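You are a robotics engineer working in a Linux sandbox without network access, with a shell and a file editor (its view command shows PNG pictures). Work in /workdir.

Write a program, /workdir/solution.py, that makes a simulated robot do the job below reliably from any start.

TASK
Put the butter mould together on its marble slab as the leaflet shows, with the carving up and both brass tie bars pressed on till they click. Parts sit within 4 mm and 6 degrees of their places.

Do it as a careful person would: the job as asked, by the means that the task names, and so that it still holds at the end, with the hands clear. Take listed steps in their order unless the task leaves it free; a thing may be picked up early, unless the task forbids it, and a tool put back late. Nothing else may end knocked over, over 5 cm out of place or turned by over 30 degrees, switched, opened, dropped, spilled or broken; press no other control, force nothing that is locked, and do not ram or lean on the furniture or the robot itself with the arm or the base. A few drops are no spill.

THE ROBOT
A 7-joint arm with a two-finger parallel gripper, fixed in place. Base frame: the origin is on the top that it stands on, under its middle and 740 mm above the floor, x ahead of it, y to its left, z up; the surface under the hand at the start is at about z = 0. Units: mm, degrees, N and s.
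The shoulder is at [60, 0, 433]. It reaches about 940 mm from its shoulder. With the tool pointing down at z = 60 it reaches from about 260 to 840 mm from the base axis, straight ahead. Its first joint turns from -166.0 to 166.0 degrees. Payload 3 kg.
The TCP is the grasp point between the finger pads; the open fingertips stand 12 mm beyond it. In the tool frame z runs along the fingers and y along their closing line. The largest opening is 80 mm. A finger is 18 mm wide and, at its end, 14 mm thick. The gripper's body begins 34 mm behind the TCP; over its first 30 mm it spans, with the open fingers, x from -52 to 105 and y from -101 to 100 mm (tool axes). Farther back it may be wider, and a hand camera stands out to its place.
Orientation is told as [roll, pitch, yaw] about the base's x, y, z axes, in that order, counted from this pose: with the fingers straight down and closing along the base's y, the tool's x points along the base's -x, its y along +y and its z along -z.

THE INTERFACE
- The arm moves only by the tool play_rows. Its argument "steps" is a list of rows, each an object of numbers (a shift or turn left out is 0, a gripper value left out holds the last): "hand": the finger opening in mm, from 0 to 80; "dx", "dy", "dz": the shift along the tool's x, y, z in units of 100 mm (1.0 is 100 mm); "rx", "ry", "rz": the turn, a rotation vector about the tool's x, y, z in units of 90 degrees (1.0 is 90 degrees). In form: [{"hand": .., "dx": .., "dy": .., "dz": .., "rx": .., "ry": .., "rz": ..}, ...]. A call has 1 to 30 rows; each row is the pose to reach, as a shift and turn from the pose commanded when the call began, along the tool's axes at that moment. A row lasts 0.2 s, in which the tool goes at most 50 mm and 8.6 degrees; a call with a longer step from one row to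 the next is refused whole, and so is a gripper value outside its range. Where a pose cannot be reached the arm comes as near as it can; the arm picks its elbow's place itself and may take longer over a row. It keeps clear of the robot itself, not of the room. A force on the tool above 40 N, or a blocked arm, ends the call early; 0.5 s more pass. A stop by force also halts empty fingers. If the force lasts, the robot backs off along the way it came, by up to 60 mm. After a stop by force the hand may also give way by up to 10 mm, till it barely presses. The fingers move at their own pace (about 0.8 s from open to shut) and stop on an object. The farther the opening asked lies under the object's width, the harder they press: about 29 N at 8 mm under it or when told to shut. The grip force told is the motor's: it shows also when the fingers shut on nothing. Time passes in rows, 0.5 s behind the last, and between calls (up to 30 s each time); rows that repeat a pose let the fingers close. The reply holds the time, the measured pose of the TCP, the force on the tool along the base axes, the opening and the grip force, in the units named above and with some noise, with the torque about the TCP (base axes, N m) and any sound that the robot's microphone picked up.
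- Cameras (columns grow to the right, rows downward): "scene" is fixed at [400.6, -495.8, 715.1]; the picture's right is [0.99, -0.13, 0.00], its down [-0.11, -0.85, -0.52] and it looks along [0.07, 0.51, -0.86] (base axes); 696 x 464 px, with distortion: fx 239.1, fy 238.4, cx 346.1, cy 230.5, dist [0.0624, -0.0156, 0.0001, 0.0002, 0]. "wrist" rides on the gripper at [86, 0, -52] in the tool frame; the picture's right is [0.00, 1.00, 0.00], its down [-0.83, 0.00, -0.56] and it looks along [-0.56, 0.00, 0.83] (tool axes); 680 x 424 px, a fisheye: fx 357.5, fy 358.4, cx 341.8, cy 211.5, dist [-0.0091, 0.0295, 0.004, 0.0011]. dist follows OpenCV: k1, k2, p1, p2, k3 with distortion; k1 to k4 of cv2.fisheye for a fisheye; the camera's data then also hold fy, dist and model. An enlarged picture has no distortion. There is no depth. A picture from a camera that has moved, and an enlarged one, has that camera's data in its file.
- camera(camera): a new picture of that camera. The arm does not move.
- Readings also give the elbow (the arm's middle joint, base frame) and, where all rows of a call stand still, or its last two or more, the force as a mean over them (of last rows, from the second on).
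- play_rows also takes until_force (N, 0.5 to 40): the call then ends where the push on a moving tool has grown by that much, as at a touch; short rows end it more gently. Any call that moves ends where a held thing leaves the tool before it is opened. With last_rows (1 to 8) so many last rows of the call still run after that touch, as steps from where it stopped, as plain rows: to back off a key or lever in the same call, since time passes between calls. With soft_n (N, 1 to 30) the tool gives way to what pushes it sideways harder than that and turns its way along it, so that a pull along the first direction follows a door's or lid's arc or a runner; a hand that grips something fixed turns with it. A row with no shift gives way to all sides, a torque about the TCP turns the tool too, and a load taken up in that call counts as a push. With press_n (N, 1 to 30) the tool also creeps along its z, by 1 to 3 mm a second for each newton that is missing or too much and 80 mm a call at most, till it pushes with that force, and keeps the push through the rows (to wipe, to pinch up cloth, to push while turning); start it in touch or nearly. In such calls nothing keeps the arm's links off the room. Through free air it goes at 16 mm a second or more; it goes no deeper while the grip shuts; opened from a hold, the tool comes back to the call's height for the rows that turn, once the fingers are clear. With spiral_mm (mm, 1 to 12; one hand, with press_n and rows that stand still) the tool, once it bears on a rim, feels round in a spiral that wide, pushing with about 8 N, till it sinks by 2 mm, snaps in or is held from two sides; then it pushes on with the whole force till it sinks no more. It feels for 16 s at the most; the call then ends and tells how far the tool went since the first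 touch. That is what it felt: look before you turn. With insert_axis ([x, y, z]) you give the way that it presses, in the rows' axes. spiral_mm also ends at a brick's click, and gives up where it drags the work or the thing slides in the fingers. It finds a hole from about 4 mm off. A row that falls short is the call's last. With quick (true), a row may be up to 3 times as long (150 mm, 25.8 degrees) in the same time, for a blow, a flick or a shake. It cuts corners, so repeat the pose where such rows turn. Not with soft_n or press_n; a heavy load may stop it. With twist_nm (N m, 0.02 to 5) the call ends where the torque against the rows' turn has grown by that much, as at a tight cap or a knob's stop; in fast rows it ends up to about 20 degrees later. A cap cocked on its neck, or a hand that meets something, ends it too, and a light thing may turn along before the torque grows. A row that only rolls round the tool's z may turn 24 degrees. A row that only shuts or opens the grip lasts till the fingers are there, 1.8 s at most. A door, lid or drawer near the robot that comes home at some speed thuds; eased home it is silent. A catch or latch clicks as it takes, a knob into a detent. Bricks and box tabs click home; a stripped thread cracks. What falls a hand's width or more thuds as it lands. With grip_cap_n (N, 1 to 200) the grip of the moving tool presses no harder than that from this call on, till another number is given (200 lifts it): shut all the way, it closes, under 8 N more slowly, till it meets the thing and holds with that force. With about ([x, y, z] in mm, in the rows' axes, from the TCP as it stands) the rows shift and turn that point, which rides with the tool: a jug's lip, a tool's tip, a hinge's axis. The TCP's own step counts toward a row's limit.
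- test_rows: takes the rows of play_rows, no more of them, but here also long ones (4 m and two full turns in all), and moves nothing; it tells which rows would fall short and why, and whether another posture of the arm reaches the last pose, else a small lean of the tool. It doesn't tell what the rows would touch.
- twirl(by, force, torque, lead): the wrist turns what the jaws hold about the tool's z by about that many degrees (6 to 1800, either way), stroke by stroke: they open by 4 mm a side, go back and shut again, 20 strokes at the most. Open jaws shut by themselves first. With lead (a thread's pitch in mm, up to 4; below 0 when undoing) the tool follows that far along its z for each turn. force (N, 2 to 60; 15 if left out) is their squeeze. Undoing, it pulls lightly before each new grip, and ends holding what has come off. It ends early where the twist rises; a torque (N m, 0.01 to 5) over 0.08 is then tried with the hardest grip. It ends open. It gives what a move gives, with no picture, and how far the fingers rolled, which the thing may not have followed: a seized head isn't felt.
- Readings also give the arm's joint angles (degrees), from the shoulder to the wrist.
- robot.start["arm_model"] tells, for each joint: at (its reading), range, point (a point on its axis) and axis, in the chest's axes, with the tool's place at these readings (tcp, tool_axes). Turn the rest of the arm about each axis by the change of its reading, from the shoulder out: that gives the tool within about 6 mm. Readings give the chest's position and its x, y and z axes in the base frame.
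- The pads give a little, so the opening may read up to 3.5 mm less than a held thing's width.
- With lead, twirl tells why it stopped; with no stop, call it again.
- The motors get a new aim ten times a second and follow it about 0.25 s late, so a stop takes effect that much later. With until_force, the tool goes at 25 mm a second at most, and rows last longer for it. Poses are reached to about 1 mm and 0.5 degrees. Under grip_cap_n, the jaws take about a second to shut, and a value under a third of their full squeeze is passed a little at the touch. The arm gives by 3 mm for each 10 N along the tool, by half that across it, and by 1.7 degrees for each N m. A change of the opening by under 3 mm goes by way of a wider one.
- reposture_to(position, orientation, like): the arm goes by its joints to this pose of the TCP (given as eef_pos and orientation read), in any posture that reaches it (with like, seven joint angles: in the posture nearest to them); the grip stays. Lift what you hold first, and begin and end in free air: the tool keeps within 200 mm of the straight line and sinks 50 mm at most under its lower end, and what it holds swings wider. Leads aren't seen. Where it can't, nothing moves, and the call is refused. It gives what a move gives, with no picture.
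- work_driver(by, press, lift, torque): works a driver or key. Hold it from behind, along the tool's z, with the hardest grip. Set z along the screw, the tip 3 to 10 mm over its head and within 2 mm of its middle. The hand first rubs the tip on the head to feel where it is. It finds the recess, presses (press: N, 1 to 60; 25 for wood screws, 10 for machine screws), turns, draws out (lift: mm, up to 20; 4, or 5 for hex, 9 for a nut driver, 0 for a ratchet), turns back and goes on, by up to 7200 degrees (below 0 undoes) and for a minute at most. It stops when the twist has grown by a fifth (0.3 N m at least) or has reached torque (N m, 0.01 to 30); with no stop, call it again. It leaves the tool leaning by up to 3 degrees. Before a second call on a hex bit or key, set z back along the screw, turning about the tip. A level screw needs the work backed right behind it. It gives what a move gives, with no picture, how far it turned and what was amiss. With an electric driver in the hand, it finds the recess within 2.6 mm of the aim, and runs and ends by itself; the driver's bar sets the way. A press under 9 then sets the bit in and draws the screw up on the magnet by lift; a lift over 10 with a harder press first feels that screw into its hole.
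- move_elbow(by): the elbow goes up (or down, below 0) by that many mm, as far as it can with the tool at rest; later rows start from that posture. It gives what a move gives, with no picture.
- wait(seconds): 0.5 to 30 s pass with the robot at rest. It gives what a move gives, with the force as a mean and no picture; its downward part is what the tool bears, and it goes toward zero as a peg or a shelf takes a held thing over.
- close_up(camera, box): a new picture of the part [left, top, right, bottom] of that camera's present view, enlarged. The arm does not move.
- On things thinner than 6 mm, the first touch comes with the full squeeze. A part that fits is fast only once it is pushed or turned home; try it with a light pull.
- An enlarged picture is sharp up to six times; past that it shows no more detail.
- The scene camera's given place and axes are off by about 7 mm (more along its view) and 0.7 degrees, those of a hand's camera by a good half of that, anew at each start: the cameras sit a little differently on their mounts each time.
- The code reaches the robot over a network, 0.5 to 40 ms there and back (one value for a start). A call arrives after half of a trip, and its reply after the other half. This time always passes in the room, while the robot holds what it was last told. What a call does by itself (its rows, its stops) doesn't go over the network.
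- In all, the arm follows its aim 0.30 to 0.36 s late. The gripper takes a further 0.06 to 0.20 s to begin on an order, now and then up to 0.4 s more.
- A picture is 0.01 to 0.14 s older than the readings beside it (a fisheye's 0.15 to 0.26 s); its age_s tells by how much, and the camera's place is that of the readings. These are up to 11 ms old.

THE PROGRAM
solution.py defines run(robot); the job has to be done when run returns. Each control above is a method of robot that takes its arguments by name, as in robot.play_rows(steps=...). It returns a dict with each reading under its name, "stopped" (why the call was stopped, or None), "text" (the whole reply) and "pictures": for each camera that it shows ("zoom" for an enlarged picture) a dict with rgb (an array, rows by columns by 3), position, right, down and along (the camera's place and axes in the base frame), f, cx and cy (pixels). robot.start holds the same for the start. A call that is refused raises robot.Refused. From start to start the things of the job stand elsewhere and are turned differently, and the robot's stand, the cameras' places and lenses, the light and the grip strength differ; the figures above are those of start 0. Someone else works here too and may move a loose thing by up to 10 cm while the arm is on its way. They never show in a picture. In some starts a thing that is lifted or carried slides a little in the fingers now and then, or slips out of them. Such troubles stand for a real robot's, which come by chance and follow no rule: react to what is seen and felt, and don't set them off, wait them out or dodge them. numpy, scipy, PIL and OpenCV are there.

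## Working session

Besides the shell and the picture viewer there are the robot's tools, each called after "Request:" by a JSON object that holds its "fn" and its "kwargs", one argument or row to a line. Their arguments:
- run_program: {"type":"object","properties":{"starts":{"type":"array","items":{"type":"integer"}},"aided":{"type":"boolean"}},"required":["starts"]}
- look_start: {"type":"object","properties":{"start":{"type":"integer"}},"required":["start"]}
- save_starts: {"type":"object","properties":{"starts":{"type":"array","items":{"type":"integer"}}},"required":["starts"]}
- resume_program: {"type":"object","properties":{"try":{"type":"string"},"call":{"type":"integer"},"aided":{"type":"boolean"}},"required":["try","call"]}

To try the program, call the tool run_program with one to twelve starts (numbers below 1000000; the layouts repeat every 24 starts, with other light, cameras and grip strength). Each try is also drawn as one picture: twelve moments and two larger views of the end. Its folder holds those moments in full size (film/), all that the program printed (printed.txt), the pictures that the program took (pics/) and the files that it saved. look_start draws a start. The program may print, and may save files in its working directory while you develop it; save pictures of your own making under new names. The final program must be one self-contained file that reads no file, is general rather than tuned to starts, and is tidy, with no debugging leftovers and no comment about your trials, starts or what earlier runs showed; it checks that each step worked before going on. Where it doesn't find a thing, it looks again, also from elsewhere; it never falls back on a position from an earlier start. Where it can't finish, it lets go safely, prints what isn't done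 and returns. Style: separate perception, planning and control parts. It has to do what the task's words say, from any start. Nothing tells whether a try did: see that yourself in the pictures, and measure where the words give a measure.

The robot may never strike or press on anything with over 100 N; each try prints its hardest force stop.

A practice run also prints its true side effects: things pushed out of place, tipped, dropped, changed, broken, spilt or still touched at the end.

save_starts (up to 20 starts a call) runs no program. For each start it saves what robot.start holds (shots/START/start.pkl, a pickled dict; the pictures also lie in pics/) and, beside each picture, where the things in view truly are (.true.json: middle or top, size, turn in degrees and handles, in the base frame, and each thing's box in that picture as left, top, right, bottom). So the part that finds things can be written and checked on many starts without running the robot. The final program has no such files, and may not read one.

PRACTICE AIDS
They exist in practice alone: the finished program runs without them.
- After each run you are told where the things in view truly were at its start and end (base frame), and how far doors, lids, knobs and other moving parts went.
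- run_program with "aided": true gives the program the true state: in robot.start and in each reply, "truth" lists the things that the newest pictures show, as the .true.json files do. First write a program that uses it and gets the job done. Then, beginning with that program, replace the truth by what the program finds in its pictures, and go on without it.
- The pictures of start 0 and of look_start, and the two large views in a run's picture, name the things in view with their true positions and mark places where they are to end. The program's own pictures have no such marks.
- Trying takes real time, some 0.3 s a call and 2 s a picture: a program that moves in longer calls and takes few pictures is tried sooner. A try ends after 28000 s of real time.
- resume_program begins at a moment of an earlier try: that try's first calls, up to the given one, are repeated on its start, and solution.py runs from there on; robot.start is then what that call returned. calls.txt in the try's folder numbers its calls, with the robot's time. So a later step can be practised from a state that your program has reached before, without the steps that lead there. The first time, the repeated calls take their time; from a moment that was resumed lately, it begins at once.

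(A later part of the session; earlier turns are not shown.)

```bash
cd /workdir && cat src/f_control.py
```

```text
# ======================================================================================
# Control
# ======================================================================================


class Trouble(Exception):
    """A step did not work."""


class Slip(Trouble):
    """The held part has left the fingers."""


class Arm:
    """The robot's own controls, in terms of poses."""

    ROW_TURN = 7.0
    ROWS = 30

    def __init__(self, robot):
        self.robot = robot
        self.clicks = 0
        self.read(robot.start)

    def read(self, reply):
        self.pose = shift(*reply["eef_pos"])
        self.pose[:3, :3] = Rotation.from_euler("xyz", reply["orientation"], degrees=True).as_matrix()
        self.pose = self.pose @ TOOL_DOWN
        self.joints = np.array(reply["joint angles"], float)
        self.opening = reply["opening"]
        self.stopped = reply.get("stopped")
        sounds = " ".join(line for line in reply["text"].splitlines() if line.startswith("heard"))
        self.clicks += sounds.count("snap") + sounds.count("click")

    def rest(self, seconds=0.5):
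        self.read(self.robot.wait(seconds=seconds))

    def picture(self):
        self.rest()
        return self.robot.camera(camera="wrist")["pictures"]["wrist"]

    def enlarged(self, box):
        return self.robot.close_up(camera="wrist", box=box)["pictures"]["zoom"]

    def play(self, steps, hand=None, **options):
        """Runs rows, given as poses in the tool's present frame."""
        rows = []
        for step in steps:
            values = np.r_[step[:3, 3] / 100, rotation_vector(step) / 90]
            rows.append(dict(zip(("dx", "dy", "dz", "rx", "ry", "rz"), values.tolist())))
            if hand is not None:
                rows[-1]["hand"] = float(hand)
        self.read(self.robot.play_rows(steps=rows, **options))

    def grip(self, opening):
        self.play([np.eye(4)] * 4, min(opening, WIDEST))

    def glide(self, target, stride=15.0, **options):
        """Goes straight to the target, `stride` mm a row; tells whether it got there without being stopped."""
        while True:
            step = inverse(self.pose) @ target
            distance, angle = gap(self.pose, target)
            count = int(np.ceil(max(distance / stride, angle / min(self.ROW_TURN, stride), 1)))
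            self.play([blend(np.eye(4), step, (row + 1) / count) for row in range(min(count, self.ROWS))], **options)
            left = gap(self.pose, target)[0]
            if self.stopped or (left < 6 and count <= self.ROWS) or left > distance - stride:
                return not self.stopped and left < 6

    def follow(self, poses):
        """Goes through poses that are one row apart; tells whether it got to the end."""
        for leg in np.array_split(poses, -(-len(poses) // 24)) if poses else ():
            self.play([inverse(self.pose) @ pose for pose in leg])
            if self.stopped or not is_near(self.pose, leg[-1], 6, 1.4):
                return False
        return True

    def settle(self, target, tolerance, **options):
        """Takes out the error that joint friction leaves after a move; tells whether nothing stopped it."""
        for _ in range(6):
            if is_near(self.pose, target, tolerance, 0.7 * tolerance):
                break
            if not self.glide(blend(self.pose, target, 0.7), 4, **options):
                return False
        return True

    def swing(self, pose, joints):
        """Goes by the joints; tells whether the robot agreed to."""
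        orientation = Rotation.from_matrix((pose @ TOOL_DOWN)[:3, :3]).as_euler("xyz", degrees=True)
        try:
            self.read(self.robot.reposture_to(position=pose[:3, 3].tolist(), orientation=orientation.tolist(),
                                              like=joints.tolist()))
        except self.robot.Refused:
            return False
        return True

    def vertical(self):
        """The way down, in the tool's frame."""
        return (-self.pose[2, :3]).tolist()


class Hand:
    """Moves about, looks, and takes and puts parts; it knows what it holds."""

    def __init__(self, robot, scene, planner):
        self.arm = Arm(robot)
        self.scene = scene
        self.planner = planner
        self.lens = Lens()
        self.held = None        # the part between the fingers
        self.grip = None        # the tool's pose in that part's frame

    def load(self):
        return moved(self.held.shape.blocks, inverse(self.grip)) if self.held else []

    def clearance(self):
        return self.planner.clearance(self.arm.opening, self.held, load=self.load())

    def check_hold(self):
        """Keeps the held part's pose up to date, and notices when it is gone."""
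        if self.held:
            self.held.pose = self.arm.pose @ inverse(self.grip)
            if self.arm.opening < 0.6 * width_at(self.held.shape, self.grip):
                part, self.held = self.held, None
                self.scene.forget(part)
                self.arm.grip(0)
                raise Slip(f"the {part.shape.name} slipped out of the fingers")

    # ---- moving

    def check_way(self, arrived):
        if not arrived:
            self.arm.rest()
        self.check_hold()
        if not arrived:
            raise Trouble("the hand was held up on its way")

    def move(self, target, stride=15.0, **options):
        self.check_way(self.arm.glide(target, stride, **options))

    def settle(self, target, tolerance):
        self.check_way(self.arm.settle(target, tolerance, until_force=8))

    def rise(self, height):
        self.move(shift(z=height) @ self.arm.pose, 8)

    def back_off(self):
        """Draws the open hand back from a part; if the arm cannot go that way, upward."""
        start = self.arm.pose
        ways = (start @ shift(z=-HOVER), shift(z=HOVER) @ start @ shift(z=-HOVER / 2), shift(z=1.5 * HOVER) @ start)
        self.check_way(any(self.arm.glide(target, 8) for target in ways))

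    def set_opening(self, opening):
        """Sets the empty fingers; if something is in their way, they first get clear of it."""
        self.arm.grip(opening)
        if self.arm.opening > opening + 3:
            self.arm.grip(self.arm.opening + RELEASE)
            self.back_off()
            self.arm.grip(opening)

    def travel(self, goal):
        """Goes to a pose by a way that keeps clear of the known things."""
        clearance = self.clearance()
        way_in = clearance.way_out(goal)
        if way_in is None:
            raise Trouble("there is no way to the next pose")
        if is_near(self.arm.pose, goal, 60, 25) and clearance.can_glide([self.arm.pose, goal]):
            way_in = [goal, goal]
        else:
            self.cruise(way_in[-1], clearance)
        for corner in way_in[-2::-1]:
            if not is_near(self.arm.pose, corner, 2, 1):
                self.move(corner, 10, **({"until_force": 12} if clearance.lowest(corner) < CRUISE - 5 else {}))

    def cruise(self, pose, clearance):
        """Gets out into the open and goes to a roomy pose."""
        for attempt in range(4):
            way_out = clearance.way_out(self.arm.pose) or [self.arm.pose, shift(z=40) @ self.arm.pose]
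            for corner in way_out[1:] + (clearance.sidestep(way_out[-1]) if attempt else []):
                if not is_near(self.arm.pose, corner, 2, 1):
                    self.arm.glide(corner, 15)
                    self.check_hold()
            route = clearance.route(self.arm.pose, pose)
            arrived = route is not None and self.arm.follow(route)
            self.check_way(not (route and self.arm.stopped))
            self.straighten(clearance)
            if arrived:
                return
        raise Trouble("the arm finds no way")

    def straighten(self, clearance):
        """Takes out, in small steps and with the tool at rest, the twist that the arm gathers as it follows rows."""
        pose, joints = self.arm.pose, clearance.posture(self.arm.pose)
        count = 0 if joints is None else int(np.abs(joints - self.arm.joints).max() / 30 + 0.5)
        for like in np.linspace(self.arm.joints, joints, count + 1)[1:] if count else ():
            self.arm.swing(pose, like)
            self.check_hold()

    # ---- looking

    def look(self):
        picture = self.arm.picture()
        self.check_hold()
        view = View(picture, self.lens, moved(finger_blocks(self.arm.opening), self.arm.pose) + ROBOT_FOOT)
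        self.scene.check_parts(view, self.held)
        return view

    def look_closely(self, view, points):
        """An enlargement of the part of the present view that shows the points."""
        pixels = view.project(points)
        low = np.maximum(pixels.min(axis=0) - 12, 0)
        high = np.minimum(pixels.max(axis=0) + 12, (view.width, view.height))
        return View(self.arm.enlarged([int(value) for value in (*low, *high)]), self.lens, view.covers)

    def look_from(self, pose):
        self.travel(pose)
        return self.look().behind(moved(self.load(), self.arm.pose))

    def look_at(self, target, distance, swerve=0.0, pitch=10.0):
        """A view of a point from about this distance, or None; the heading is counted from the way outward."""
        bearing = self.planner.kinematics.bearing(target)
        pose = self.clearance().viewpoint(target, distance, bearing + swerve, pitch)
        return None if pose is None else self.look_from(pose)

    def look_at_held(self):
        """Measures how the held part sits between the fingers; gives the view."""
        view = self.look()
        if self.scene.locate_held(self.held, self.arm.pose, [view]):
            self.grip = inverse(self.held.pose) @ self.arm.pose
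        return view

    # ---- handling parts

    def take(self, grasp):
        """From its hover pose, grasps a part and lifts it."""
        part, pick = grasp.part, grasp.pick()
        self.move(pick @ shift(z=-0.6 * HOVER), 5, until_force=8)
        self.settle(pick @ shift(z=-0.6 * HOVER), 1.2)
        self.move(pick, 3, until_force=6)
        self.settle(pick, 0.8)
        self.arm.grip(0)
        if abs(self.arm.opening - grasp.width()) > 4:
            self.arm.grip(max(grasp.opening(), self.arm.opening + RELEASE))
            self.scene.forget(part)
            self.back_off()
            raise Trouble(f"the fingers missed the {part.shape.name}")
        error = inverse(pick) @ self.arm.pose
        self.held, self.grip = part, grasp.grip @ shift(error[0, 3], 0, error[2, 3])
        self.move(shift(z=25) @ self.arm.pose, 4)
        self.move(shift(z=HOVER) @ pick, 10)

    def let_go(self):
        part, self.held = self.held, None
        self.arm.grip(width_at(part.shape, self.grip) + RELEASE)

    def lower(self, target, depth, stride, force):
        """Goes straight down till the hand is `depth` under the target, or meets something; tells the height left."""
        start = (self.arm.pose - target)[2, 3]
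        for height in np.linspace(start, -depth, int(np.ceil(abs(start + depth) / (12 * stride))) + 1)[1:]:
            aim = blend(shift(z=target[2, 3] - self.arm.pose[2, 3]) @ self.arm.pose, target, 0.6)
            self.arm.glide(shift(z=height) @ aim, stride, until_force=force)
            self.check_hold()
            if self.arm.stopped:
                break
        return (self.arm.pose - target)[2, 3]

    def feel_in(self):
        """Feels for the opening under the held part."""
        self.arm.play([np.eye(4)] * 3, press_n=5, spiral_mm=3.5, insert_axis=self.arm.vertical())
        self.check_hold()

    def put_down(self, place):
        """From above it, sets the held part down at a place on the table."""
        part, target = self.held, place @ self.grip
        self.lower(shift(z=10) @ target, 0, 5, 5)
        if not self.arm.stopped:
            self.settle(shift(z=10) @ target, 0.6)
            self.lower(target, 10, 1.0, 3)
        height = (self.arm.pose - target)[2, 3]
        self.let_go()
        part.pose = part.shape.righted(levelled(part.shape, place))
        if abs(height) > 4 or lowest(part.blocks()) > 0.5 or np.abs(part.pose[2, :3]).max() < 0.999:
            self.scene.forget(part)
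        self.back_off()

    def slide(self, slide):
        """From its hover pose, moves a part along the table with the shut fingertips."""
        part, touch = slide.part, slide.part.pose @ slide.touch
        self.move(shift(z=15) @ touch, 4, until_force=6)
        if slide.on_top:
            self.lower(touch, 8, 1.0, 4)
            step = self.arm.pose[:3, :3].T @ slide.step
            shares = np.r_[0, np.linspace(0, 1, min(Arm.ROWS - 1, int(np.linalg.norm(step) / 3) + 2))]
            self.arm.play([shift(*share * step) for share in shares], press_n=10, insert_axis=self.arm.vertical())
        else:
            self.move(touch, 2, until_force=4)
            self.arm.glide(shift(*slide.step) @ touch, 3, until_force=8)
            self.arm.glide(shift(*-4 * unit(slide.step)) @ self.arm.pose, 2)
        part.pose = shift(*(self.arm.pose - touch)[:2, 3]) @ part.pose
        self.scene.forget(part)
        self.rise(40)

    def press_on(self, touch, force):
        """Presses with the shut fingertips where the pose `touch` has them; tells how far above it they stopped."""
        self.set_opening(0)
        self.travel(shift(z=40) @ touch)
        self.lower(shift(z=12) @ touch, 0, 3, 5)
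        height = self.lower(touch, 12, 1.2, force)
        self.rise(40 - height)
        return height
```

```bash
cd /workdir && cat src/d_scene.py
```

```text
# ======================================================================================
# Perception: finding things and keeping track of them
# ======================================================================================


class Chart:
    """Several pictures merged into level maps of the table, one for each material and height."""

    CELL = 3.0
    COARSE = 4

    def __init__(self, views, centre=(370, 0), reach=(630, 950)):
        self.views = views
        self.corner = np.array(centre[:2], float) - reach
        self.cells = [self.COARSE * int(2 * r / self.CELL / self.COARSE) for r in reach]
        lines = [low + self.CELL * (np.arange(0, n, self.COARSE) + (self.COARSE - 1) / 2)
                 for low, n in zip(self.corner, self.cells)]
        self.coarse = np.stack(np.meshgrid(*lines, [0.0]), axis=-1)[:, :, 0]
        self.lookups, self.spaces = {}, {}

    def samples(self, material, height):
        """For each view, the likeness of each cell, and whether the cell is in sight."""
        if height not in self.lookups:
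            points = self.coarse + height * UP
            self.lookups[height] = [(view.project(points).astype(np.float32), np.float32(view.sees(points, margin=3)))
                                    for view in self.views]
        found = [cv2.remap(likeness(material, view.rgb, view.lens), cv2.resize(pixels, self.cells), None, cv2.INTER_LINEAR)
                 for view, (pixels, _) in zip(self.views, self.lookups[height])]
        return np.array(found), np.array([cv2.resize(seen, self.cells) > 0.99 for _, seen in self.lookups[height]])

    def open_space(self, height):
        """Where some view sees through to the table."""
        if height not in self.spaces:
            found, seen = self.samples("table", height)
            self.spaces[height] = (found * seen).max(axis=0)
        return self.spaces[height]

    def layer(self, material, height):
        found, seen = self.samples(material, height)
        return (found * seen).sum(axis=0) / np.maximum(seen.sum(axis=0), 1) * (1 - self.open_space(height))

    def patch(self, yaw, radius, xs, ys):
        """A soft mask of a rectangle that is turned by `yaw`."""
        line = np.arange(-radius, radius + 1) * self.CELL
        x, y = np.meshgrid(line, line)
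        cos, sin = np.cos(np.radians(yaw)), np.sin(np.radians(yaw))
        mask = 1.0
        for value, (low, high) in ((cos * x + sin * y, xs), (cos * y - sin * x, ys)):
            mask = mask * ramp(np.minimum(value - low, high - value), -self.CELL / 2, self.CELL / 2)
        return mask.astype(np.float32)

    def peaks(self, layer, regions, yaws, allowed=1.0):
        """The poses, best first, at which the weighted means of a layer over some rectangles add up highest."""
        radius = int(max(np.hypot(np.abs(xs).max(), np.abs(ys).max()) for _, xs, ys in regions) / self.CELL) + 1
        best, best_yaw = np.full(layer.shape, -1.0, np.float32), np.zeros(layer.shape)
        size = [fft.next_fast_len(n + 2 * radius, real=True) for n in layer.shape]
        spectrum = fft.rfft2(layer.astype(np.float32), size)
        for yaw in yaws:
            patches = [(weight, self.patch(yaw, radius, xs, ys)) for weight, xs, ys in regions]
            kernel = sum(weight * patch / patch.sum() for weight, patch in patches)
            score = fft.irfft2(spectrum * fft.rfft2(kernel[::-1, ::-1], size), size)
            score = score[radius:radius + layer.shape[0], radius:radius + layer.shape[1]]
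            best_yaw[score > best] = yaw
            best = np.maximum(best, score)
        best = best * allowed
        rows, columns = np.nonzero((best == ndimage.maximum_filter(best, 9)) & (best > 0.15))
        order = np.argsort(-best[rows, columns])[:12]
        return [(float(best[row, column]),
                 flat_pose(*(self.corner + self.CELL * np.array([column, row])), 0, best_yaw[row, column]))
                for row, column in zip(rows[order], columns[order])]

    def footprints(self, layer, length, width):
        """Where a layer shows a free-standing rectangle of this size on the table."""
        x, y = length / 2, width / 2
        regions = [(1.0, (-x, x), (-y, y))]
        regions += [(-0.3, (-x, x), ys) for ys in ((y + 3, y + 12), (-y - 12, -y - 3))]
        regions += [(-0.2, xs, (-y, y)) for xs in ((x + 3, x + 12), (-x - 12, -x - 3))]
        table_near = ndimage.uniform_filter(self.open_space(0), int((length + 120) / self.CELL))
        return self.peaks(layer, regions, np.arange(0, 180, min(6.0, 600 / length)), ramp(table_near, 0.1, 0.25))

    def candidates(self, shape):
        """Likely poses of a thing that stands on the table or in the board stand, best first."""
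        length, width, height = shape.size
        if shape is SIDE:
            layer = self.layer("light wood", height + 2) * (1 - self.open_space(20))
        elif shape is END:
            layer = np.minimum(self.layer("dark wood", height + 2), self.layer("dark wood", 28))
        else:
            material = "light wood" if shape.material == "wood" else shape.material
            layer = self.layer(material, min(height, 14) if shape is not SLAB else 20) * (1 - self.open_space(4))
        return self.footprints(layer, length, width)

    def table(self):
        """A map of how far inside the table's edges each cell lies."""
        gaps = ndimage.distance_transform_edt(self.open_space(0) < 0.5) * self.CELL
        return ndimage.distance_transform_edt(ndimage.binary_fill_holes(gaps < 30)) * self.CELL - 30

    def blobs(self, material):
        """Places where something of this material lies on the table, the plainest first."""
        layer = self.layer(material, 10) * (1 - self.open_space(4))
        table_near = ramp(ndimage.uniform_filter(self.open_space(0), 60), 0.3, 0.5)
        return [pose[:3, 3] for _, pose in self.peaks(layer, [(1.0, (-20, 20), (-20, 20))], [0], table_near)]

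    def cells_at(self, points):
        """The rows and the columns of some points."""
        places = np.clip(np.rint((points[:, :2] - self.corner) / self.CELL), 0, np.array(self.cells) - 1).astype(int)
        return places[:, 1], places[:, 0]

    def leaflet(self):
        """The leaflet's pose, from its foot line."""
        layer = (1 - self.open_space(0)) * ramp(ndimage.maximum_filter(self.layer("paper", 0), 5), 0.1, 0.5)
        regions = [(1.0, (-205, 205), (2, 45)), (-0.6, (-205, 205), (-25, -2)),
                   (-0.2, (215, 250), (2, 30)), (-0.2, (-250, -215), (2, 30))]
        table_near = ramp(ndimage.uniform_filter(self.open_space(0), 60), 0.05, 0.15)
        for score, pose in self.peaks(layer, regions, np.arange(0, 360, 3.0), table_near):
            if score > 0.5 and inverse(pose)[1, 3] < 0:
                return pose
        return None


@dataclass(eq=False)
class Thing:
    shape: Shape
    pose: np.ndarray
    seat: np.ndarray = None     # its pose in the slab's frame, once it is built in
    fast: bool = False          # whether it has clicked home

    def blocks(self):
        return moved(self.shape.blocks, self.pose)

    def middle(self):
        return (self.pose @ self.shape.middle())[:3, 3]

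    def attitude(self):
        return attitude(self.shape, self.pose)


def nearest_views(views, point, count):
    seeing = [view for view in views if view.sees(point[None], margin=10)[0]]
    return sorted(seeing, key=lambda view: np.linalg.norm(view.eye() - point))[:count]


def mean_colours(view, pose, spots, spread):
    """The mean colour round each of some spots on a level face, and whether all of them are in sight."""
    around = np.array([(x, y, 0) for x in (-spread, 0, spread) for y in (-spread, 0, spread)])
    points = transform(pose, np.array(spots, float)[:, None] + around)
    return view.colours(view.project(points)).mean(axis=1), view.sees(points).all()


def groove_evidence(pose, views):
    """Above zero if a side board's grooves are in the +y face of this pose, below zero if in the other."""
    evidence = 0.0
    for view, end in itertools.product(views, (-1, 1)):
        spots = [(end * x, side * 6.5, BOARD_HEIGHT) for side in (1, -1) for x in (GROOVE_X, GROOVE_X - 11)]
        colours, seen = mean_colours(view, pose, spots, 1.0)
        if seen:
            logs = np.log(colours + 4)
            closeness = 200 / np.linalg.norm(view.eye() - transform(pose, spots[0]))
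            evidence += closeness ** 2 * (np.linalg.norm(logs[0] - logs[1]) - np.linalg.norm(logs[2] - logs[3]))
    return evidence


def knob_evidence(pose, views):
    """Near 1 if something wooden stands where the press has its knob, near 0 if some view sees past it."""
    spots = [(x, y, KNOB_HEIGHT + 6) for x, y in rectangle(8, 8)]
    samples = [mean_colours(view, pose, spots, 2.0) + (view.lens,) for view in views]
    return min((likeness("wood", colours, lens).mean() for colours, seen, lens in samples if seen), default=0.5)


def facing(views, pose, normal):
    """The views that look at a face of a part from its front."""
    return [view for view in views if unit(transform(inverse(pose), view.eye())) @ normal > 0.3]


def carving_evidence(pose, views):
    """Above zero if the top of a plate at this pose shows the dark flower and ears of corn, below zero if not."""
    spots = [(x, y, PLATE_HEIGHT) for x, y in [(-33, 0), (0, 0), (33, 0)] + rectangle(66, 28)]
    samples = [mean_colours(view, pose, spots, 2.5) for view in facing(views, pose, UP)]
    shades = [np.log(colours.mean(axis=1) + 4) for colours, seen in samples if seen]
    return np.median([shade[3:].min() - shade[:3].max() for shade in shades]) - 0.06 if shades else 0.0


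def hole_evidence(pose, views):
    """Above zero if the underside of a bar at this pose shows its two holes, dark or glinting; below zero if not."""
    strips = [[(middle + x, y, 0) for x in range(-6, 7)] for middle in (-POST_Y, POST_Y, -24, 24) for y in (-2, 0, 2)]
    points, contrasts = transform(pose, strips), []
    for view in facing(views, pose, -UP):
        if view.sees(points).all():
            shades = np.log(view.colours(view.project(points)).mean(axis=2) + 15)
            unevenness = shades.std(axis=1).reshape(2, -1).mean(axis=1)
            contrasts.append(unevenness[0] - unevenness[1])
    return np.mean(contrasts) - 0.025 if contrasts else 0.0


MARKS = {PLATE: carving_evidence, BAR: hole_evidence}


def squared(shape, pose):
    """The pose after the least turn about a part's middle that makes one of its faces level, and that turn's angle."""
    middle = pose @ shape.middle()
    up = middle[:3, np.abs(middle[2, :3]).argmax()]
    lean = unit(np.cross(up * np.sign(up[2]), UP)) * np.degrees(np.arccos(min(abs(up[2]), 1)))
    return shift(*middle[:3, 3]) @ turn(*lean) @ shift(*-middle[:3, 3]) @ pose, np.linalg.norm(lean)


def levelled(shape, pose):
    """A pose that is all but level, made quite level, and set on the surface that it all but touches."""
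    level, lean = squared(shape, pose)
    drop = min(np.array([0, STAND_FLOOR, STAND.size[2], SLAB_TOP]) - lowest(moved(shape.blocks, level)), key=abs)
    return pose if lean > 4 else shift(z=drop * (abs(drop) < 3)) @ level


class Scene:
    """What is known of the things on the table."""

    KIT = {PLATE: 1, SIDE: 2, END: 2, BAR: 2, PRESS: 1}     # in the order of the leaflet
    SUPPORT = 0.45

    def __init__(self):
        self.slab = self.leaflet = self.stand = self.chart = self.table = None
        self.explored = False
        self.parts = []
        self.leads = []         # the shapes of parts to look for, each with the place where it was last known

    def things(self):
        return [thing for thing in [self.slab, self.leaflet, self.stand] + self.parts if thing is not None]

    def obstacles(self, *without):
        return [block for thing in self.things() if thing not in without for block in thing.blocks()]

    def loose(self, shape=None):
        return [part for part in self.parts if part.seat is None and shape in (None, part.shape)]

    def missing(self, shape):
        return self.KIT[shape] - sum(part.shape is shape for part in self.parts)

    def next_shape(self):
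        """What the leaflet asks for next; None when all is built in."""
        return next((shape for shape, count in self.KIT.items() if len(self.built(shape)) < count), None)

    def on_slab(self, part):
        return separation(part.blocks(), [OVER_SLAB.moved(self.slab.pose)]) < 0

    def forget(self, part):
        self.parts.remove(part)
        self.leads.append((part.shape, part.middle() * (1, 1, 0) + 20 * UP))

    def built(self, shape=None):
        return [part for part in self.parts if part.seat is not None and shape in (None, part.shape)]

    def is_free(self, seat, shape):
        return not any(np.allclose(part.seat[:3, 3], seat[:3, 3]) for part in self.built(shape))

    def table_margin(self, points):
        """How far inside the table's edges the outermost of the points lies."""
        return self.table[self.chart.cells_at(points)].min()

    def set_slab(self, pose):
        self.slab = self.slab or Thing(SLAB, pose)
        self.slab.pose = pose
        for part in self.built():
            part.pose = pose @ part.seat

    def build_in(self, part, seat):
        part.seat, part.pose = seat, self.slab.pose @ seat

    def find_room(self, views):
        """Finds the table's top and the leaflet in views of the whole table."""
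        self.chart = Chart(views)
        self.table = self.chart.table()
        pose = self.chart.leaflet()
        if pose is not None:
            self.leaflet = Thing(LEAFLET, pose)

    def find_slab(self, views):
        """Tells whether the slab was found."""
        for _, pose in Chart(self.screened(views)).candidates(SLAB)[:3]:
            fit = fit_lying(SLAB, pose, nearest_views(views, pose[:3, 3] + SLAB_TOP * UP, 1), 15)
            if fit.support > 0.35:
                if self.slab and np.dot(fit.pose[:3, 0], self.slab.pose[:3, 0]) < 0:
                    fit.pose = fit.pose @ turn(z=180)
                self.set_slab(fit.pose)
                return True
        return False

    def screened(self, views):
        """The views with the leaflet, whose drawings look like parts, blanked out."""
        return [view.behind(self.leaflet.blocks()) for view in views] if self.leaflet else views

    def in_stand(self, pose):
        return self.stand is not None and self.stand.blocks()[0].distance(pose[:3, 3] * (1, 1, 0) + UP) < 0

    def find_parts(self, views, *area):
        """Adds the missing parts that the views show."""
        views = self.screened(views)
        chart = Chart(views, *area)
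        for shape in (SIDE, END, BAR):
            if self.missing(shape):
                self.parts += self.confirm(shape, chart.candidates(shape), views, self.missing(shape))
        lacking = [shape for shape in (PLATE, PRESS) if self.missing(shape)]
        if lacking:
            found = self.confirm(PLATE, chart.candidates(PLATE), views, len(lacking))
            found.sort(key=lambda thing: self.press_evidence(thing.pose, views))
            if len(found) < len(lacking):
                lacking = [PRESS if self.press_evidence(thing.pose, views) > 0.65 else PLATE for thing in found]
            for shape, thing in zip(lacking, found):
                thing.shape = shape
                self.locate(thing, nearest_views(views, thing.middle(), 3), 5)
                self.parts.append(thing)

    @staticmethod
    def press_evidence(pose, views):
        return knob_evidence(pose, views) - 3 * carving_evidence(pose, nearest_views(views, pose[:3, 3], 3))

    def find_stand(self, views, *area):
        views = self.screened(views)
        chart, blocks, best = Chart(views, *area), self.obstacles(self.stand), 0.6
        for score, pose in chart.footprints(chart.layer("any wood", 14), *STAND.size[:2])[:2]:
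            near = nearest_views(views, pose[:3, 3] + 20 * UP, 2)
            for fit in (fit_lying(STAND, pose @ turn(z=flip), near, 15, blocks) for flip in (0, 180)):
                if score + fit.support > best:
                    best, self.stand = score + fit.support, Thing(STAND, fit.pose)

    def follow_stand(self, views):
        """Updates the stand's pose if the views show it."""
        fit = self.fit(self.stand, views, 12)
        if fit.support > self.SUPPORT and fit.doubt < 1:
            self.stand.pose = fit.pose
        elif fit.support < 0.7 * self.SUPPORT and fit.count > 200:
            self.find_stand(views, self.stand.middle(), (300, 300))

    def confirm(self, shape, candidates, views, count):
        """The best candidates whose edges show in the pictures and that keep clear of known things."""
        ranked = []
        for score, pose in candidates[:count + 3]:
            thing = Thing(shape, pose @ shift(z=STAND_FLOOR * self.in_stand(pose)))
            if score > 0.4 * candidates[0][0] and separation(thing.blocks(), self.obstacles(self.stand)) > -6:
                fit = self.fit(thing, nearest_views(views, thing.middle(), 3), 8)
                if fit.support > 0.8 * self.SUPPORT:
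                    ranked.append((score + fit.support, Thing(shape, fit.pose)))
        chosen = []
        for _, thing in sorted(ranked, key=lambda entry: -entry[0]):
            if all(separation(thing.blocks(), other.blocks()) > 2 for other in chosen):
                chosen.append(thing)
        return chosen[:count]

    def fit(self, thing, views, reach):
        """Matches a thing, near where it is thought to be, against the views."""
        blocks = self.obstacles(thing)
        fit = fit_lying(thing.shape, thing.pose, views, reach, blocks)
        if thing.shape is SIDE and thing.attitude() == UPRIGHT and groove_evidence(fit.pose, views) < 0:
            fit = fit_lying(SIDE, fit.pose @ turn(z=180), views, 3, blocks)
        return fit

    def find_fallen(self, shape, place, views):
        """Adds a missing part that lies, in whatever way, near a place; tells which, or None."""
        blocks, views = self.obstacles(), self.screened(views)
        hunt, best, part = Hunt(shape, place, views, self.things()), 0.7, None
        for pose, heading in itertools.product(hunt.best(4), LOOKALIKES[shape][:2]):
            fit = refine_pose(shape, shape.turned(pose, heading), views, (3, 3, 3, 5, 5, 5), blocks, shape.middle())
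            merit = fit.support + hunt.scores((fit.pose @ shape.middle())[None])[0]
            if merit > best and fit.support > 0.8 * self.SUPPORT and fit.doubt < 4:
                best, part = merit, Thing(shape, shape.righted(levelled(shape, fit.pose)))
        if part is not None:
            self.parts.append(part)
        return part

    def orient(self, part, views):
        """Settles which face of a bar has the holes, or of the plate the carving."""
        views = [view.behind(self.obstacles(part)) for view in views]
        poses = [part.shape.turned(part.pose, heading) for heading in LOOKALIKES[part.shape]]
        part.pose = max(poses, key=lambda pose: MARKS[part.shape](pose, views) + 0.005 * pose[2, 2])

    def review(self, fallen, views):
        """Follows the things that a fallen part may have knocked, and forgets the parts that are gone."""
        if separation(fallen.blocks(), self.slab.blocks()) < 40:
            self.locate_mould(views)
        for part in self.loose():
            if part is not fallen and separation(fallen.blocks(), part.blocks()) < 70:
                fit = self.fit(part, views, 12)
                if fit.support > 0.8 * self.SUPPORT:
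                    part.pose = fit.pose
                elif fit.count > 40:
                    self.forget(part)

    def check_parts(self, view, *without):
        """Forgets the loose parts in whose places a view shows the bare table."""
        for part in self.loose():
            core = part.shape.middle() @ np.diag(np.r_[np.maximum(np.array(part.shape.size) / 2 - 8, 0), 1])
            points = transform(part.pose @ core, list(itertools.product((-1, -0.5, 0, 0.5, 1), repeat=3)))
            seen = view.sees(points, margin=5) & (np.linalg.norm(points - view.eye(), axis=1) < 330)
            bare = likeness("table", view.colours(view.project(points[None])), view.lens)[0]
            if part not in without and (bare * seen).mean() > 0.25:
                self.forget(part)

    def strays(self, shape, views):
        """Places where views of the whole table show a part's material, but nothing is known."""
        places = []
        for place in Chart(self.screened(views)).blobs(shape.material):
            known = min(block.distance(place + 5 * UP) for block in self.obstacles() + ROBOT_FOOT)
            if known > 15 and all(np.linalg.norm(place - other) > 120 for other in places):
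                places.append(place + 20 * UP)
        return places[:2]

    def locate(self, thing, views, reach):
        """Updates a thing's pose; tells whether it was there."""
        fit = self.fit(thing, views, reach)
        there = fit.support > (self.SUPPORT if fit.doubt < 2.5 else 0.7)
        if there:
            thing.pose = fit.pose
        return there

    def mould(self, *without):
        """The slab and the parts that are built in, as one shape."""
        return replace(SLAB, members=[(part.shape, part.seat) for part in self.built() if part not in without])

    def locate_mould(self, views, *without):
        """Updates the slab's pose, as these views see it; tells whether it was there."""
        mould, pose = self.mould(*without), self.slab.pose
        blocks = [block for part in self.loose() + list(without) for block in part.blocks()]
        pose = shift(z=-pose[2, 3]) @ pose
        fits = [refine_pose(mould, search_pose(mould, pose, views, ranges, blocks), views, (5, 5, 1.5, 0, 0, 2), blocks)
                for ranges in ((3, 3, 2, 0, 0, 1), (10, 10, 0, 0, 0, 4))]
        fit = max(fits, key=lambda fit: fit.support)
        there = fit.support > self.SUPPORT and fit.doubt < 1.5
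        if there:
            self.set_slab(fit.pose)
        return there

    def locate_held(self, part, tool, views):
        """Updates the pose of a part that is between the fingers; tells whether it was seen there."""
        shape, held, knob = part.shape, inverse(tool) @ part.pose, part.shape is PRESS
        pivot = shape.middle() @ turn(*-rotation_vector(held))
        freedom = (2, 2, 2, 3, 3, 4) if knob else (2, 0.3, 1.5, 0.5, 1.5, 1.5)
        best = refine_pose(shape, part.pose, views, freedom, (), pivot)
        bar = max(best.merit + 0.06, self.SUPPORT)
        for swing in sorted(range(-90, 91, 10), key=abs):
            start = tool @ turn(y=swing) @ held
            sinks = (start @ shape.middle())[2, 3] < part.middle()[2] + 1
            if best.merit < 0.85 if abs(swing) <= 20 else sinks and best.support < 0.55:
                start = search_pose(shape, start, views, (11, 6 * knob, 8, 0, 6, 6 * knob), (), pivot)
                fit = refine_pose(shape, start, views, freedom, (), pivot)
                if fit.merit > bar + abs(swing) / 300 and fit.support > 0.5 and fit.count > 30:
                    best, bar = fit, fit.merit
        if best.support > self.SUPPORT:
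            part.pose = best.pose
        return best.support > self.SUPPORT

    def seating(self, part, views):
        """How a part that was let go at its seat lies: the fit of its pose."""
        blocks, home = self.obstacles(part), self.slab.pose @ part.seat
        freedom = (1.5, 1.5, 3, 1, 3, 1.5)
        near = refine_pose(part.shape, home, views, freedom, blocks)
        raised = search_pose(part.shape, shift(z=6) @ home, views, (2, 2, 7, 0, 5, 0), blocks)
        raised = refine_pose(part.shape, raised, views, freedom, blocks)
        return raised if raised.support > near.support + 0.08 else near

    def is_home(self, part, views):
        """Whether a part that was built in looks as it should; a bar must also have clicked."""
        self.locate_mould(views, part)
        fit = self.seating(part, views)
        offset = inverse(part.pose) @ fit.pose
        placed = fit.support > 0.8 * self.SUPPORT and offset[2, 3] < 2.2 and is_near(np.eye(4), offset, 4, 2.5)
        return (placed or fit.count < 25) and (part.fast or part.shape is not BAR)
```

```bash
cd /workdir && sed -n 1,330p src/e_planning.py
```

```text
# ======================================================================================
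# Planning: kinematics, clearance, grasps and routes
# ======================================================================================

HOVER = 85.0            # how far before a part the hand stops for its last look
GATE = 6.0              # how far above the entry of its seat a part is lined up
CRUISE = 100.0          # no loose thing on the table stands as high as this
STEEPEST = 72.0         # how far the fingers may lean while a part is turned over
RELEASE = 10.0          # how much wider than a part the fingers open to let it go


class Kinematics:
    LINK_RADIUS = 62.0
    HAND, WRIST = 207.0, 88.0                       # how far behind and beside the TCP the middle of the wrist is
    TWIST = np.array([0, 0, 1, 0, 0.6, 0, 0])       # how much each joint counts as a twist of the arm
    JOINT_MARGIN = np.array([4, 3, 4, 30, 4, 4, 6])

    def __init__(self, start):
        model = start["arm_model"]
        chest = shift(*start["chest position"])
        chest[:3, :3] = np.transpose(start["chest axes"])
        tool = shift(*model["tcp"])
        tool[:3, :3] = np.transpose(model["tool_axes"])
        self.tool = chest @ tool
        self.rest = np.array(model["at"], float)
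        self.points = transform(chest, model["point"])
        self.axes = unit(model["axis"]) @ chest[:3, :3].T
        self.low, self.high = np.transpose(model["range"]) + np.array([[1], [-1]]) * self.JOINT_MARGIN
        self.high[3] = model["range"][3][1] - 1
        self.shoulder = self.points[0]
        self.middle_twist = -(self.low[6] + self.high[6]) / 2

    def forward(self, joints):
        """The tool's pose, and a point on and the direction of each joint's axis."""
        chain, points, axes = np.eye(4), [], []
        for point, axis, angle in zip(self.points, self.axes, joints - self.rest):
            points.append(chain[:3, :3] @ point + chain[:3, 3])
            axes.append(chain[:3, :3] @ axis)
            step = turn(*(angle * axis))
            step[:3, 3] = point - step[:3, :3] @ point
            chain = chain @ step
        return chain @ self.tool, np.array(points), np.array(axes)

    def bearing(self, point):
        return np.degrees(np.arctan2(point[1] - self.shoulder[1], point[0] - self.shoulder[0]))

    def spot(self, bearing, radius):
        return self.shoulder * (1, 1, 0) + radius * turn(z=bearing)[:3, 0]

    def twist(self, pose):
        """How far the tool is turned about the vertical, counted from the bearing."""
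        heading = np.degrees(np.arctan2(-pose[1, 0] - pose[0, 1], pose[1, 1] - pose[0, 0]))
        return self.middle_twist + wrap(heading - self.bearing(pose[:3, 3]) - self.middle_twist)

    def polar(self, pose):
        """Bearing, radius and height of the tool, its twist, and its lean."""
        bearing, twist = self.bearing(pose[:3, 3]), self.twist(pose)
        lean = rotation_vector(turn(z=-bearing - twist) @ pose @ TOOL_DOWN)[:2]
        return np.r_[bearing, np.linalg.norm((pose[:3, 3] - self.shoulder)[:2]), pose[2, 3], twist, lean]

    def cartesian(self, polar):
        bearing, radius, height, twist, *lean = polar
        return flat_pose(*self.spot(bearing, radius)[:2], height, bearing + twist) @ turn(*lean) @ TOOL_DOWN

    def arc(self, start, end):
        """Poses, one row apart, from one polar place to another."""
        bearing, radius, height, twist, *lean = end - start
        way = np.linalg.norm([np.radians(bearing) * max(start[1], end[1]), radius, height])
        swing = np.linalg.norm([bearing + twist, *lean])
        count = int(np.ceil(max(way / 30, swing / 7, abs(twist) / 12, abs(bearing) / 5) - 0.02))
        return [self.cartesian(polar) for polar in np.linspace(start, end, count + 1)[1:]]

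    def wrist_turn(self, pose):
        """How far the last joint is from the middle of its range at this pose of the tool."""
        return abs(self.twist(pose) - self.middle_twist)

    def side_lean(self, pose):
        """How far the fingers lean out of the arm's plane; the whole arm has to twist for that."""
        return np.degrees(np.arcsin(abs(pose[:3, 2] @ turn(z=self.bearing(pose[:3, 3]))[:3, 1])))

    def may_reach(self, pose):
        """A quick test that rules out poses that are much too far away, or twisted too far."""
        wrist = transform(pose, (0, 0, -self.HAND)) - self.shoulder
        along = wrist @ pose[:3, 2]
        across = np.linalg.norm(wrist - along * pose[:3, 2]) - self.WRIST
        return np.hypot(along, across) < 722 and self.wrist_turn(pose) < 160

    def solve(self, pose):
        """Joint angles for a pose, with the elbow and the forearm little twisted; None if it is out of reach."""
        polar = self.polar(pose)
        joints = np.clip([polar[0], 20, 0, 130, 0, 25, -polar[3]], self.low, self.high)
        for iteration in range(30):
            tool, points, axes = self.forward(joints)
            error = np.r_[(pose[:3, 3] - tool[:3, 3]) / 300, cv2.Rodrigues(pose[:3, :3] @ tool[:3, :3].T)[0].ravel()]
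            if iteration > 2 and np.linalg.norm(error) < 1e-3:
                folded = joints[3] > 170
                return joints if abs(joints[4]) < (50 if folded else 100) else None
            jacobian = np.r_[np.cross(axes, tool[:3, 3] - points).T / 300, axes.T]
            ease = 1 / (1 + 4 * self.TWIST)
            for _ in range(2):
                relax = -ease * 4 * self.TWIST * np.radians(joints) * (iteration < 10)
                step = relax + ease * (jacobian.T @ np.linalg.solve(jacobian * ease @ jacobian.T + 1e-5 * np.eye(6),
                                                                    error - jacobian @ relax))
                ease[((joints <= self.low) & (step < 0)) | ((joints >= self.high) & (step > 0))] = 0
            step *= min(1, 0.3 / max(np.abs(step).max(), 1e-9))
            joints = np.clip(joints + np.degrees(step), self.low, self.high)
        return None

    def link_points(self, joints):
        """Points along the middle of the forearm and the wrist."""
        _, points, axes = self.forward(joints)
        return np.r_[np.linspace(points[3], points[4], 6), [points[6] - 60 * axes[6], points[6] - 110 * axes[6]]]


@dataclass
class Handling:
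    """How a kind of part may be held, where it belongs, and from how high its seat is entered.

    The first height and the first offset are the preferred ones; a positive offset is toward the camera's end.
    """
    heights: tuple
    offsets: tuple
    entry: float
    seats: list
    yaws: tuple = (0, 180)
    rolls: tuple = (0,)
    pressing: tuple = (0,)      # where along it a part is pressed home


def either_way(xs, z, yaw):
    return [flat_pose(x, 0, z, yaw + flip) for x in xs for flip in (0, 180)]


PITCHES = (0, 10, -10, 20, -20, 30, -30, 40, -40)
ROLLS = (0, 4, -4, 8, -8, 12, -12, 16, -16, 20, -20, 24, -24)
HANDLING = {
    PLATE: Handling((15,), (0, 15, -15, 30, -30), 7, either_way([0], SLAB_TOP, 0)),
    SIDE: Handling((38, 48), (12, -12, 30, -30, 42, -42, 74, -74), POST_TOP - SLAB_TOP,
                   [flat_pose(0, -POST_Y, SLAB_TOP, 0), flat_pose(0, POST_Y, SLAB_TOP, 180)], rolls=ROLLS,
                   pressing=(0, -40, 40)),
    END: Handling((40, 46, 52), (-12, 0, 12), BOARD_HEIGHT,
                  either_way([-GROOVE_X, GROOVE_X], SLAB_TOP, 90), rolls=ROLLS),
    BAR: Handling((15,), (0, 12, -12, 24, -24), POST_TOP - SLAB_TOP - BOARD_HEIGHT,
                  either_way([-POST_X, POST_X], SLAB_TOP + BOARD_HEIGHT, 90)),
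    PRESS: Handling((KNOB_HEIGHT,), (0,), BOARD_HEIGHT - PLATE_HEIGHT + BAR.size[2],
                    either_way([0], SLAB_TOP + PLATE_HEIGHT, 0), yaws=tuple(range(0, 360, 45))),
}


def width_at(shape, grip):
    """How wide a part is between the fingers."""
    return 2 * KNOB_RADIUS - 1 if shape.knob else shape.size[np.abs(grip[:3, 1]).argmax()]


def headroom(shape, rest, grip):
    """By how much the hand could be lower, and still keep clear of the table, when it holds a part at a rest."""
    tool = rest @ grip
    lean = np.radians(lean_of(tool))
    wrist = tool[2, 3] + Kinematics.HAND * np.cos(lean) - Kinematics.WRIST * np.sin(lean)
    return min(wrist - Kinematics.LINK_RADIUS - 4, lowest(moved(HAND_BODY, tool)) - 5,
               lowest(moved(finger_blocks(width_at(shape, grip) + RELEASE), tool)) - 1)


def pinches(shape):
    """Frames on a part whose y runs along a line that the fingers can span."""
    if shape.knob:
        return [flat_pose(0, 0, KNOB_HEIGHT, yaw) for yaw in (0, 90)]

    def spots(size):
        offsets = [size / 4 if size > 80 else size / 2 + 2] + ([size / 2 - 12] if size > 30 else [])
        return [0] + offsets + [-offset for offset in offsets]

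    frames = []
    for heading in (turn(), turn(z=90), turn(x=90)):
        length, width, height = np.abs(shape.size @ heading[:3, :3])
        if width < WIDEST - 10:
            frames += [shape.middle() @ heading @ shift(x, 0, z) for x in spots(length) for z in spots(height)]
    return frames


def top_face(shape, pose):
    """The frame, in the part's own, of the middle of the face that is uppermost, and that face's two half sizes."""
    heading = min(HEADINGS, key=lambda heading: -(pose @ heading)[2, 2])
    half = np.abs(shape.size @ heading[:3, :3]) / 2
    top = KNOB_HEIGHT + 12.5 - half[2] if shape.knob and attitude(shape, pose) == UPRIGHT else half[2]
    return shape.middle() @ heading @ shift(z=top), half[:2]


@dataclass
class Grasp:
    """`closing` is the tool's pose in the part's frame as the fingers close, `grip` that once the part hangs."""
    part: Thing
    closing: np.ndarray
    grip: np.ndarray
    awkwardness: float

    def width(self):
        return width_at(self.part.shape, self.grip)

    def opening(self):
        return min(self.width() + 20 + 0.4 * gap(self.closing, self.grip)[1], WIDEST)

    def pick(self):
        return self.part.pose @ self.closing

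    def hover(self):
        return self.pick() @ shift(z=-HOVER)


@dataclass
class Slide:
    """The shut fingertips go to the pose `touch` in a part's frame, and move it along by the vector `step`."""
    part: Thing
    touch: np.ndarray
    step: np.ndarray
    on_top: bool        # whether they press on the part and draw it, or push it from the side

    def hover(self):
        return shift(z=40) @ self.part.pose @ self.touch


@contextmanager
def supposing(owner, **values):
    """Gives some attributes other values for a while."""
    before = {name: getattr(owner, name) for name in values}
    vars(owner).update(values)
    try:
        yield
    finally:
        vars(owner).update(before)


def first(items):
    return next((item for item in items if item is not None), None)


def camera_pose(target, distance, yaw, pitch, spin):
    """The tool's pose at which the camera has the target in the part of its picture that the fingers leave free.

    `spin` turns the hand about the line of sight.
    """
    aim = CAMERA @ turn(x=8) @ shift(z=distance)
    heading = turn(z=yaw) @ turn(y=pitch) @ TOOL_DOWN @ turn(*spin * aim[:3, 2])
    return shift(*target) @ heading @ shift(*-aim[:3, 3])


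class Clearance:
    """Tells where the hand, with a given opening and load, can be and go among given obstacles."""

    def __init__(self, kinematics, obstacles, opening, load=()):
        self.kinematics = kinematics
        self.obstacles = obstacles
        self.fingers = finger_blocks(opening)
        self.load = list(load)

    def fits(self, pose, margin):
        fingers, body, solid = moved(self.fingers, pose), moved(HAND_BODY, pose), self.obstacles + ROBOT_FOOT
        return (separation(body, solid + [TABLE]) > margin + 2 and separation(fingers, [TABLE]) > 1
                and separation(fingers + moved(self.load, pose), solid) > margin)

    def links_clear(self, joints):
        points = self.kinematics.link_points(joints)
        return all(block.distance(points).min() > Kinematics.LINK_RADIUS for block in self.obstacles + [TABLE, MAST])

    def posture(self, pose):
        joints = self.kinematics.solve(pose) if self.kinematics.may_reach(pose) else None
        return joints if joints is not None and self.links_clear(joints) else None

    def roomy_posture(self, pose):
        """A posture that leaves room to the robot's own body; None if there is none."""
        joints = self.posture(pose) if separation(moved(HAND_BODY, pose), ROBOT_FOOT) > 35 else None
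        return joints if joints is not None and joints[3] < 169 else None

    def can_pass(self, poses, margin):
        return (all(self.kinematics.may_reach(pose) and self.fits(pose, margin) for pose in poses)
                and all(self.posture(pose) is not None for pose in poses))

    def can_glide(self, corners):
        """Whether the hand can go straight from corner to corner."""
        poses = []
        for start, end in zip(corners, corners[1:]):
            distance, angle = gap(start, end)
            shares = np.linspace(0, 1, int(np.ceil(max(distance / 20, angle / 10))) + 1)[1:]
            poses += [blend(start, end, share) for share in shares]
        return self.can_pass(poses, 0.5)

    def outward(self, pose):
        return unit((pose[:3, 3] - self.kinematics.shoulder) * (1, 1, 0))

    def lowest(self, pose):
        return lowest(moved(self.fingers + self.load + HAND_BODY, pose))

    def way_out(self, pose):
        """The corners of a short way from a pose to a roomy one above the things; None if there is none."""
        rise = max(CRUISE - self.lowest(pose), 0)
        if rise < 3 and self.roomy_posture(pose) is not None:
            return [pose]
        moves = itertools.product((0, 25, 50, 80, 110, 150, 200, -40, -90), (0, 40, 90), (0, 40, -40))
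        for out, up, swerve in sorted(moves, key=lambda move: np.abs(move).sum()):
            end = shift(*(out * turn(z=swerve)[:3, :3] @ self.outward(pose) + (rise + up) * UP)) @ pose
            if self.fits(end, 10) and self.roomy_posture(end) is not None:
                ways = ([pose, shift(z=share * rise) @ pose, end] for share in (1.0, 0.6, 0.0))
                way = first(filter(self.can_glide, ways))
                if way is not None:
                    return way
        return None

    def sidestep(self, pose):
        """A pose, if there is one, a little nearer to the middle of the arm's range."""
        radius, height = self.kinematics.polar(pose)[1:3]
        out, up = np.clip((460 - radius, 350 - height), -60, 60)
        steps = (shift(*(share * out * self.outward(pose) + up * UP)) @ pose for share in (1, 0))
        return [step for step in steps if self.fits(step, 10)][:1]

    def route(self, start, end):
        """The poses, one row apart, of the lowest clear way round the shoulder between two roomy poses; else None."""
        ends = [self.kinematics.polar(start), self.kinematics.polar(end)]
        for height, radius in itertools.product((0, 150, 200, 260, 340, 420, 500), (None, 440, 340, 540)):
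            corners = np.repeat(ends, 2, axis=0)
            for corner in corners[1:3]:
                corner[1:3] = radius or corner[1], max(corner[2], height)
            poses = [pose for leg in zip(corners, corners[1:]) for pose in self.kinematics.arc(*leg)]
            if (all(self.is_airy(pose, start, end) for pose in poses[:-1])
                    and all(self.posture(pose) is not None for pose in poses[:-1])):
                return poses
        return None

    def is_airy(self, pose, start, end):
```

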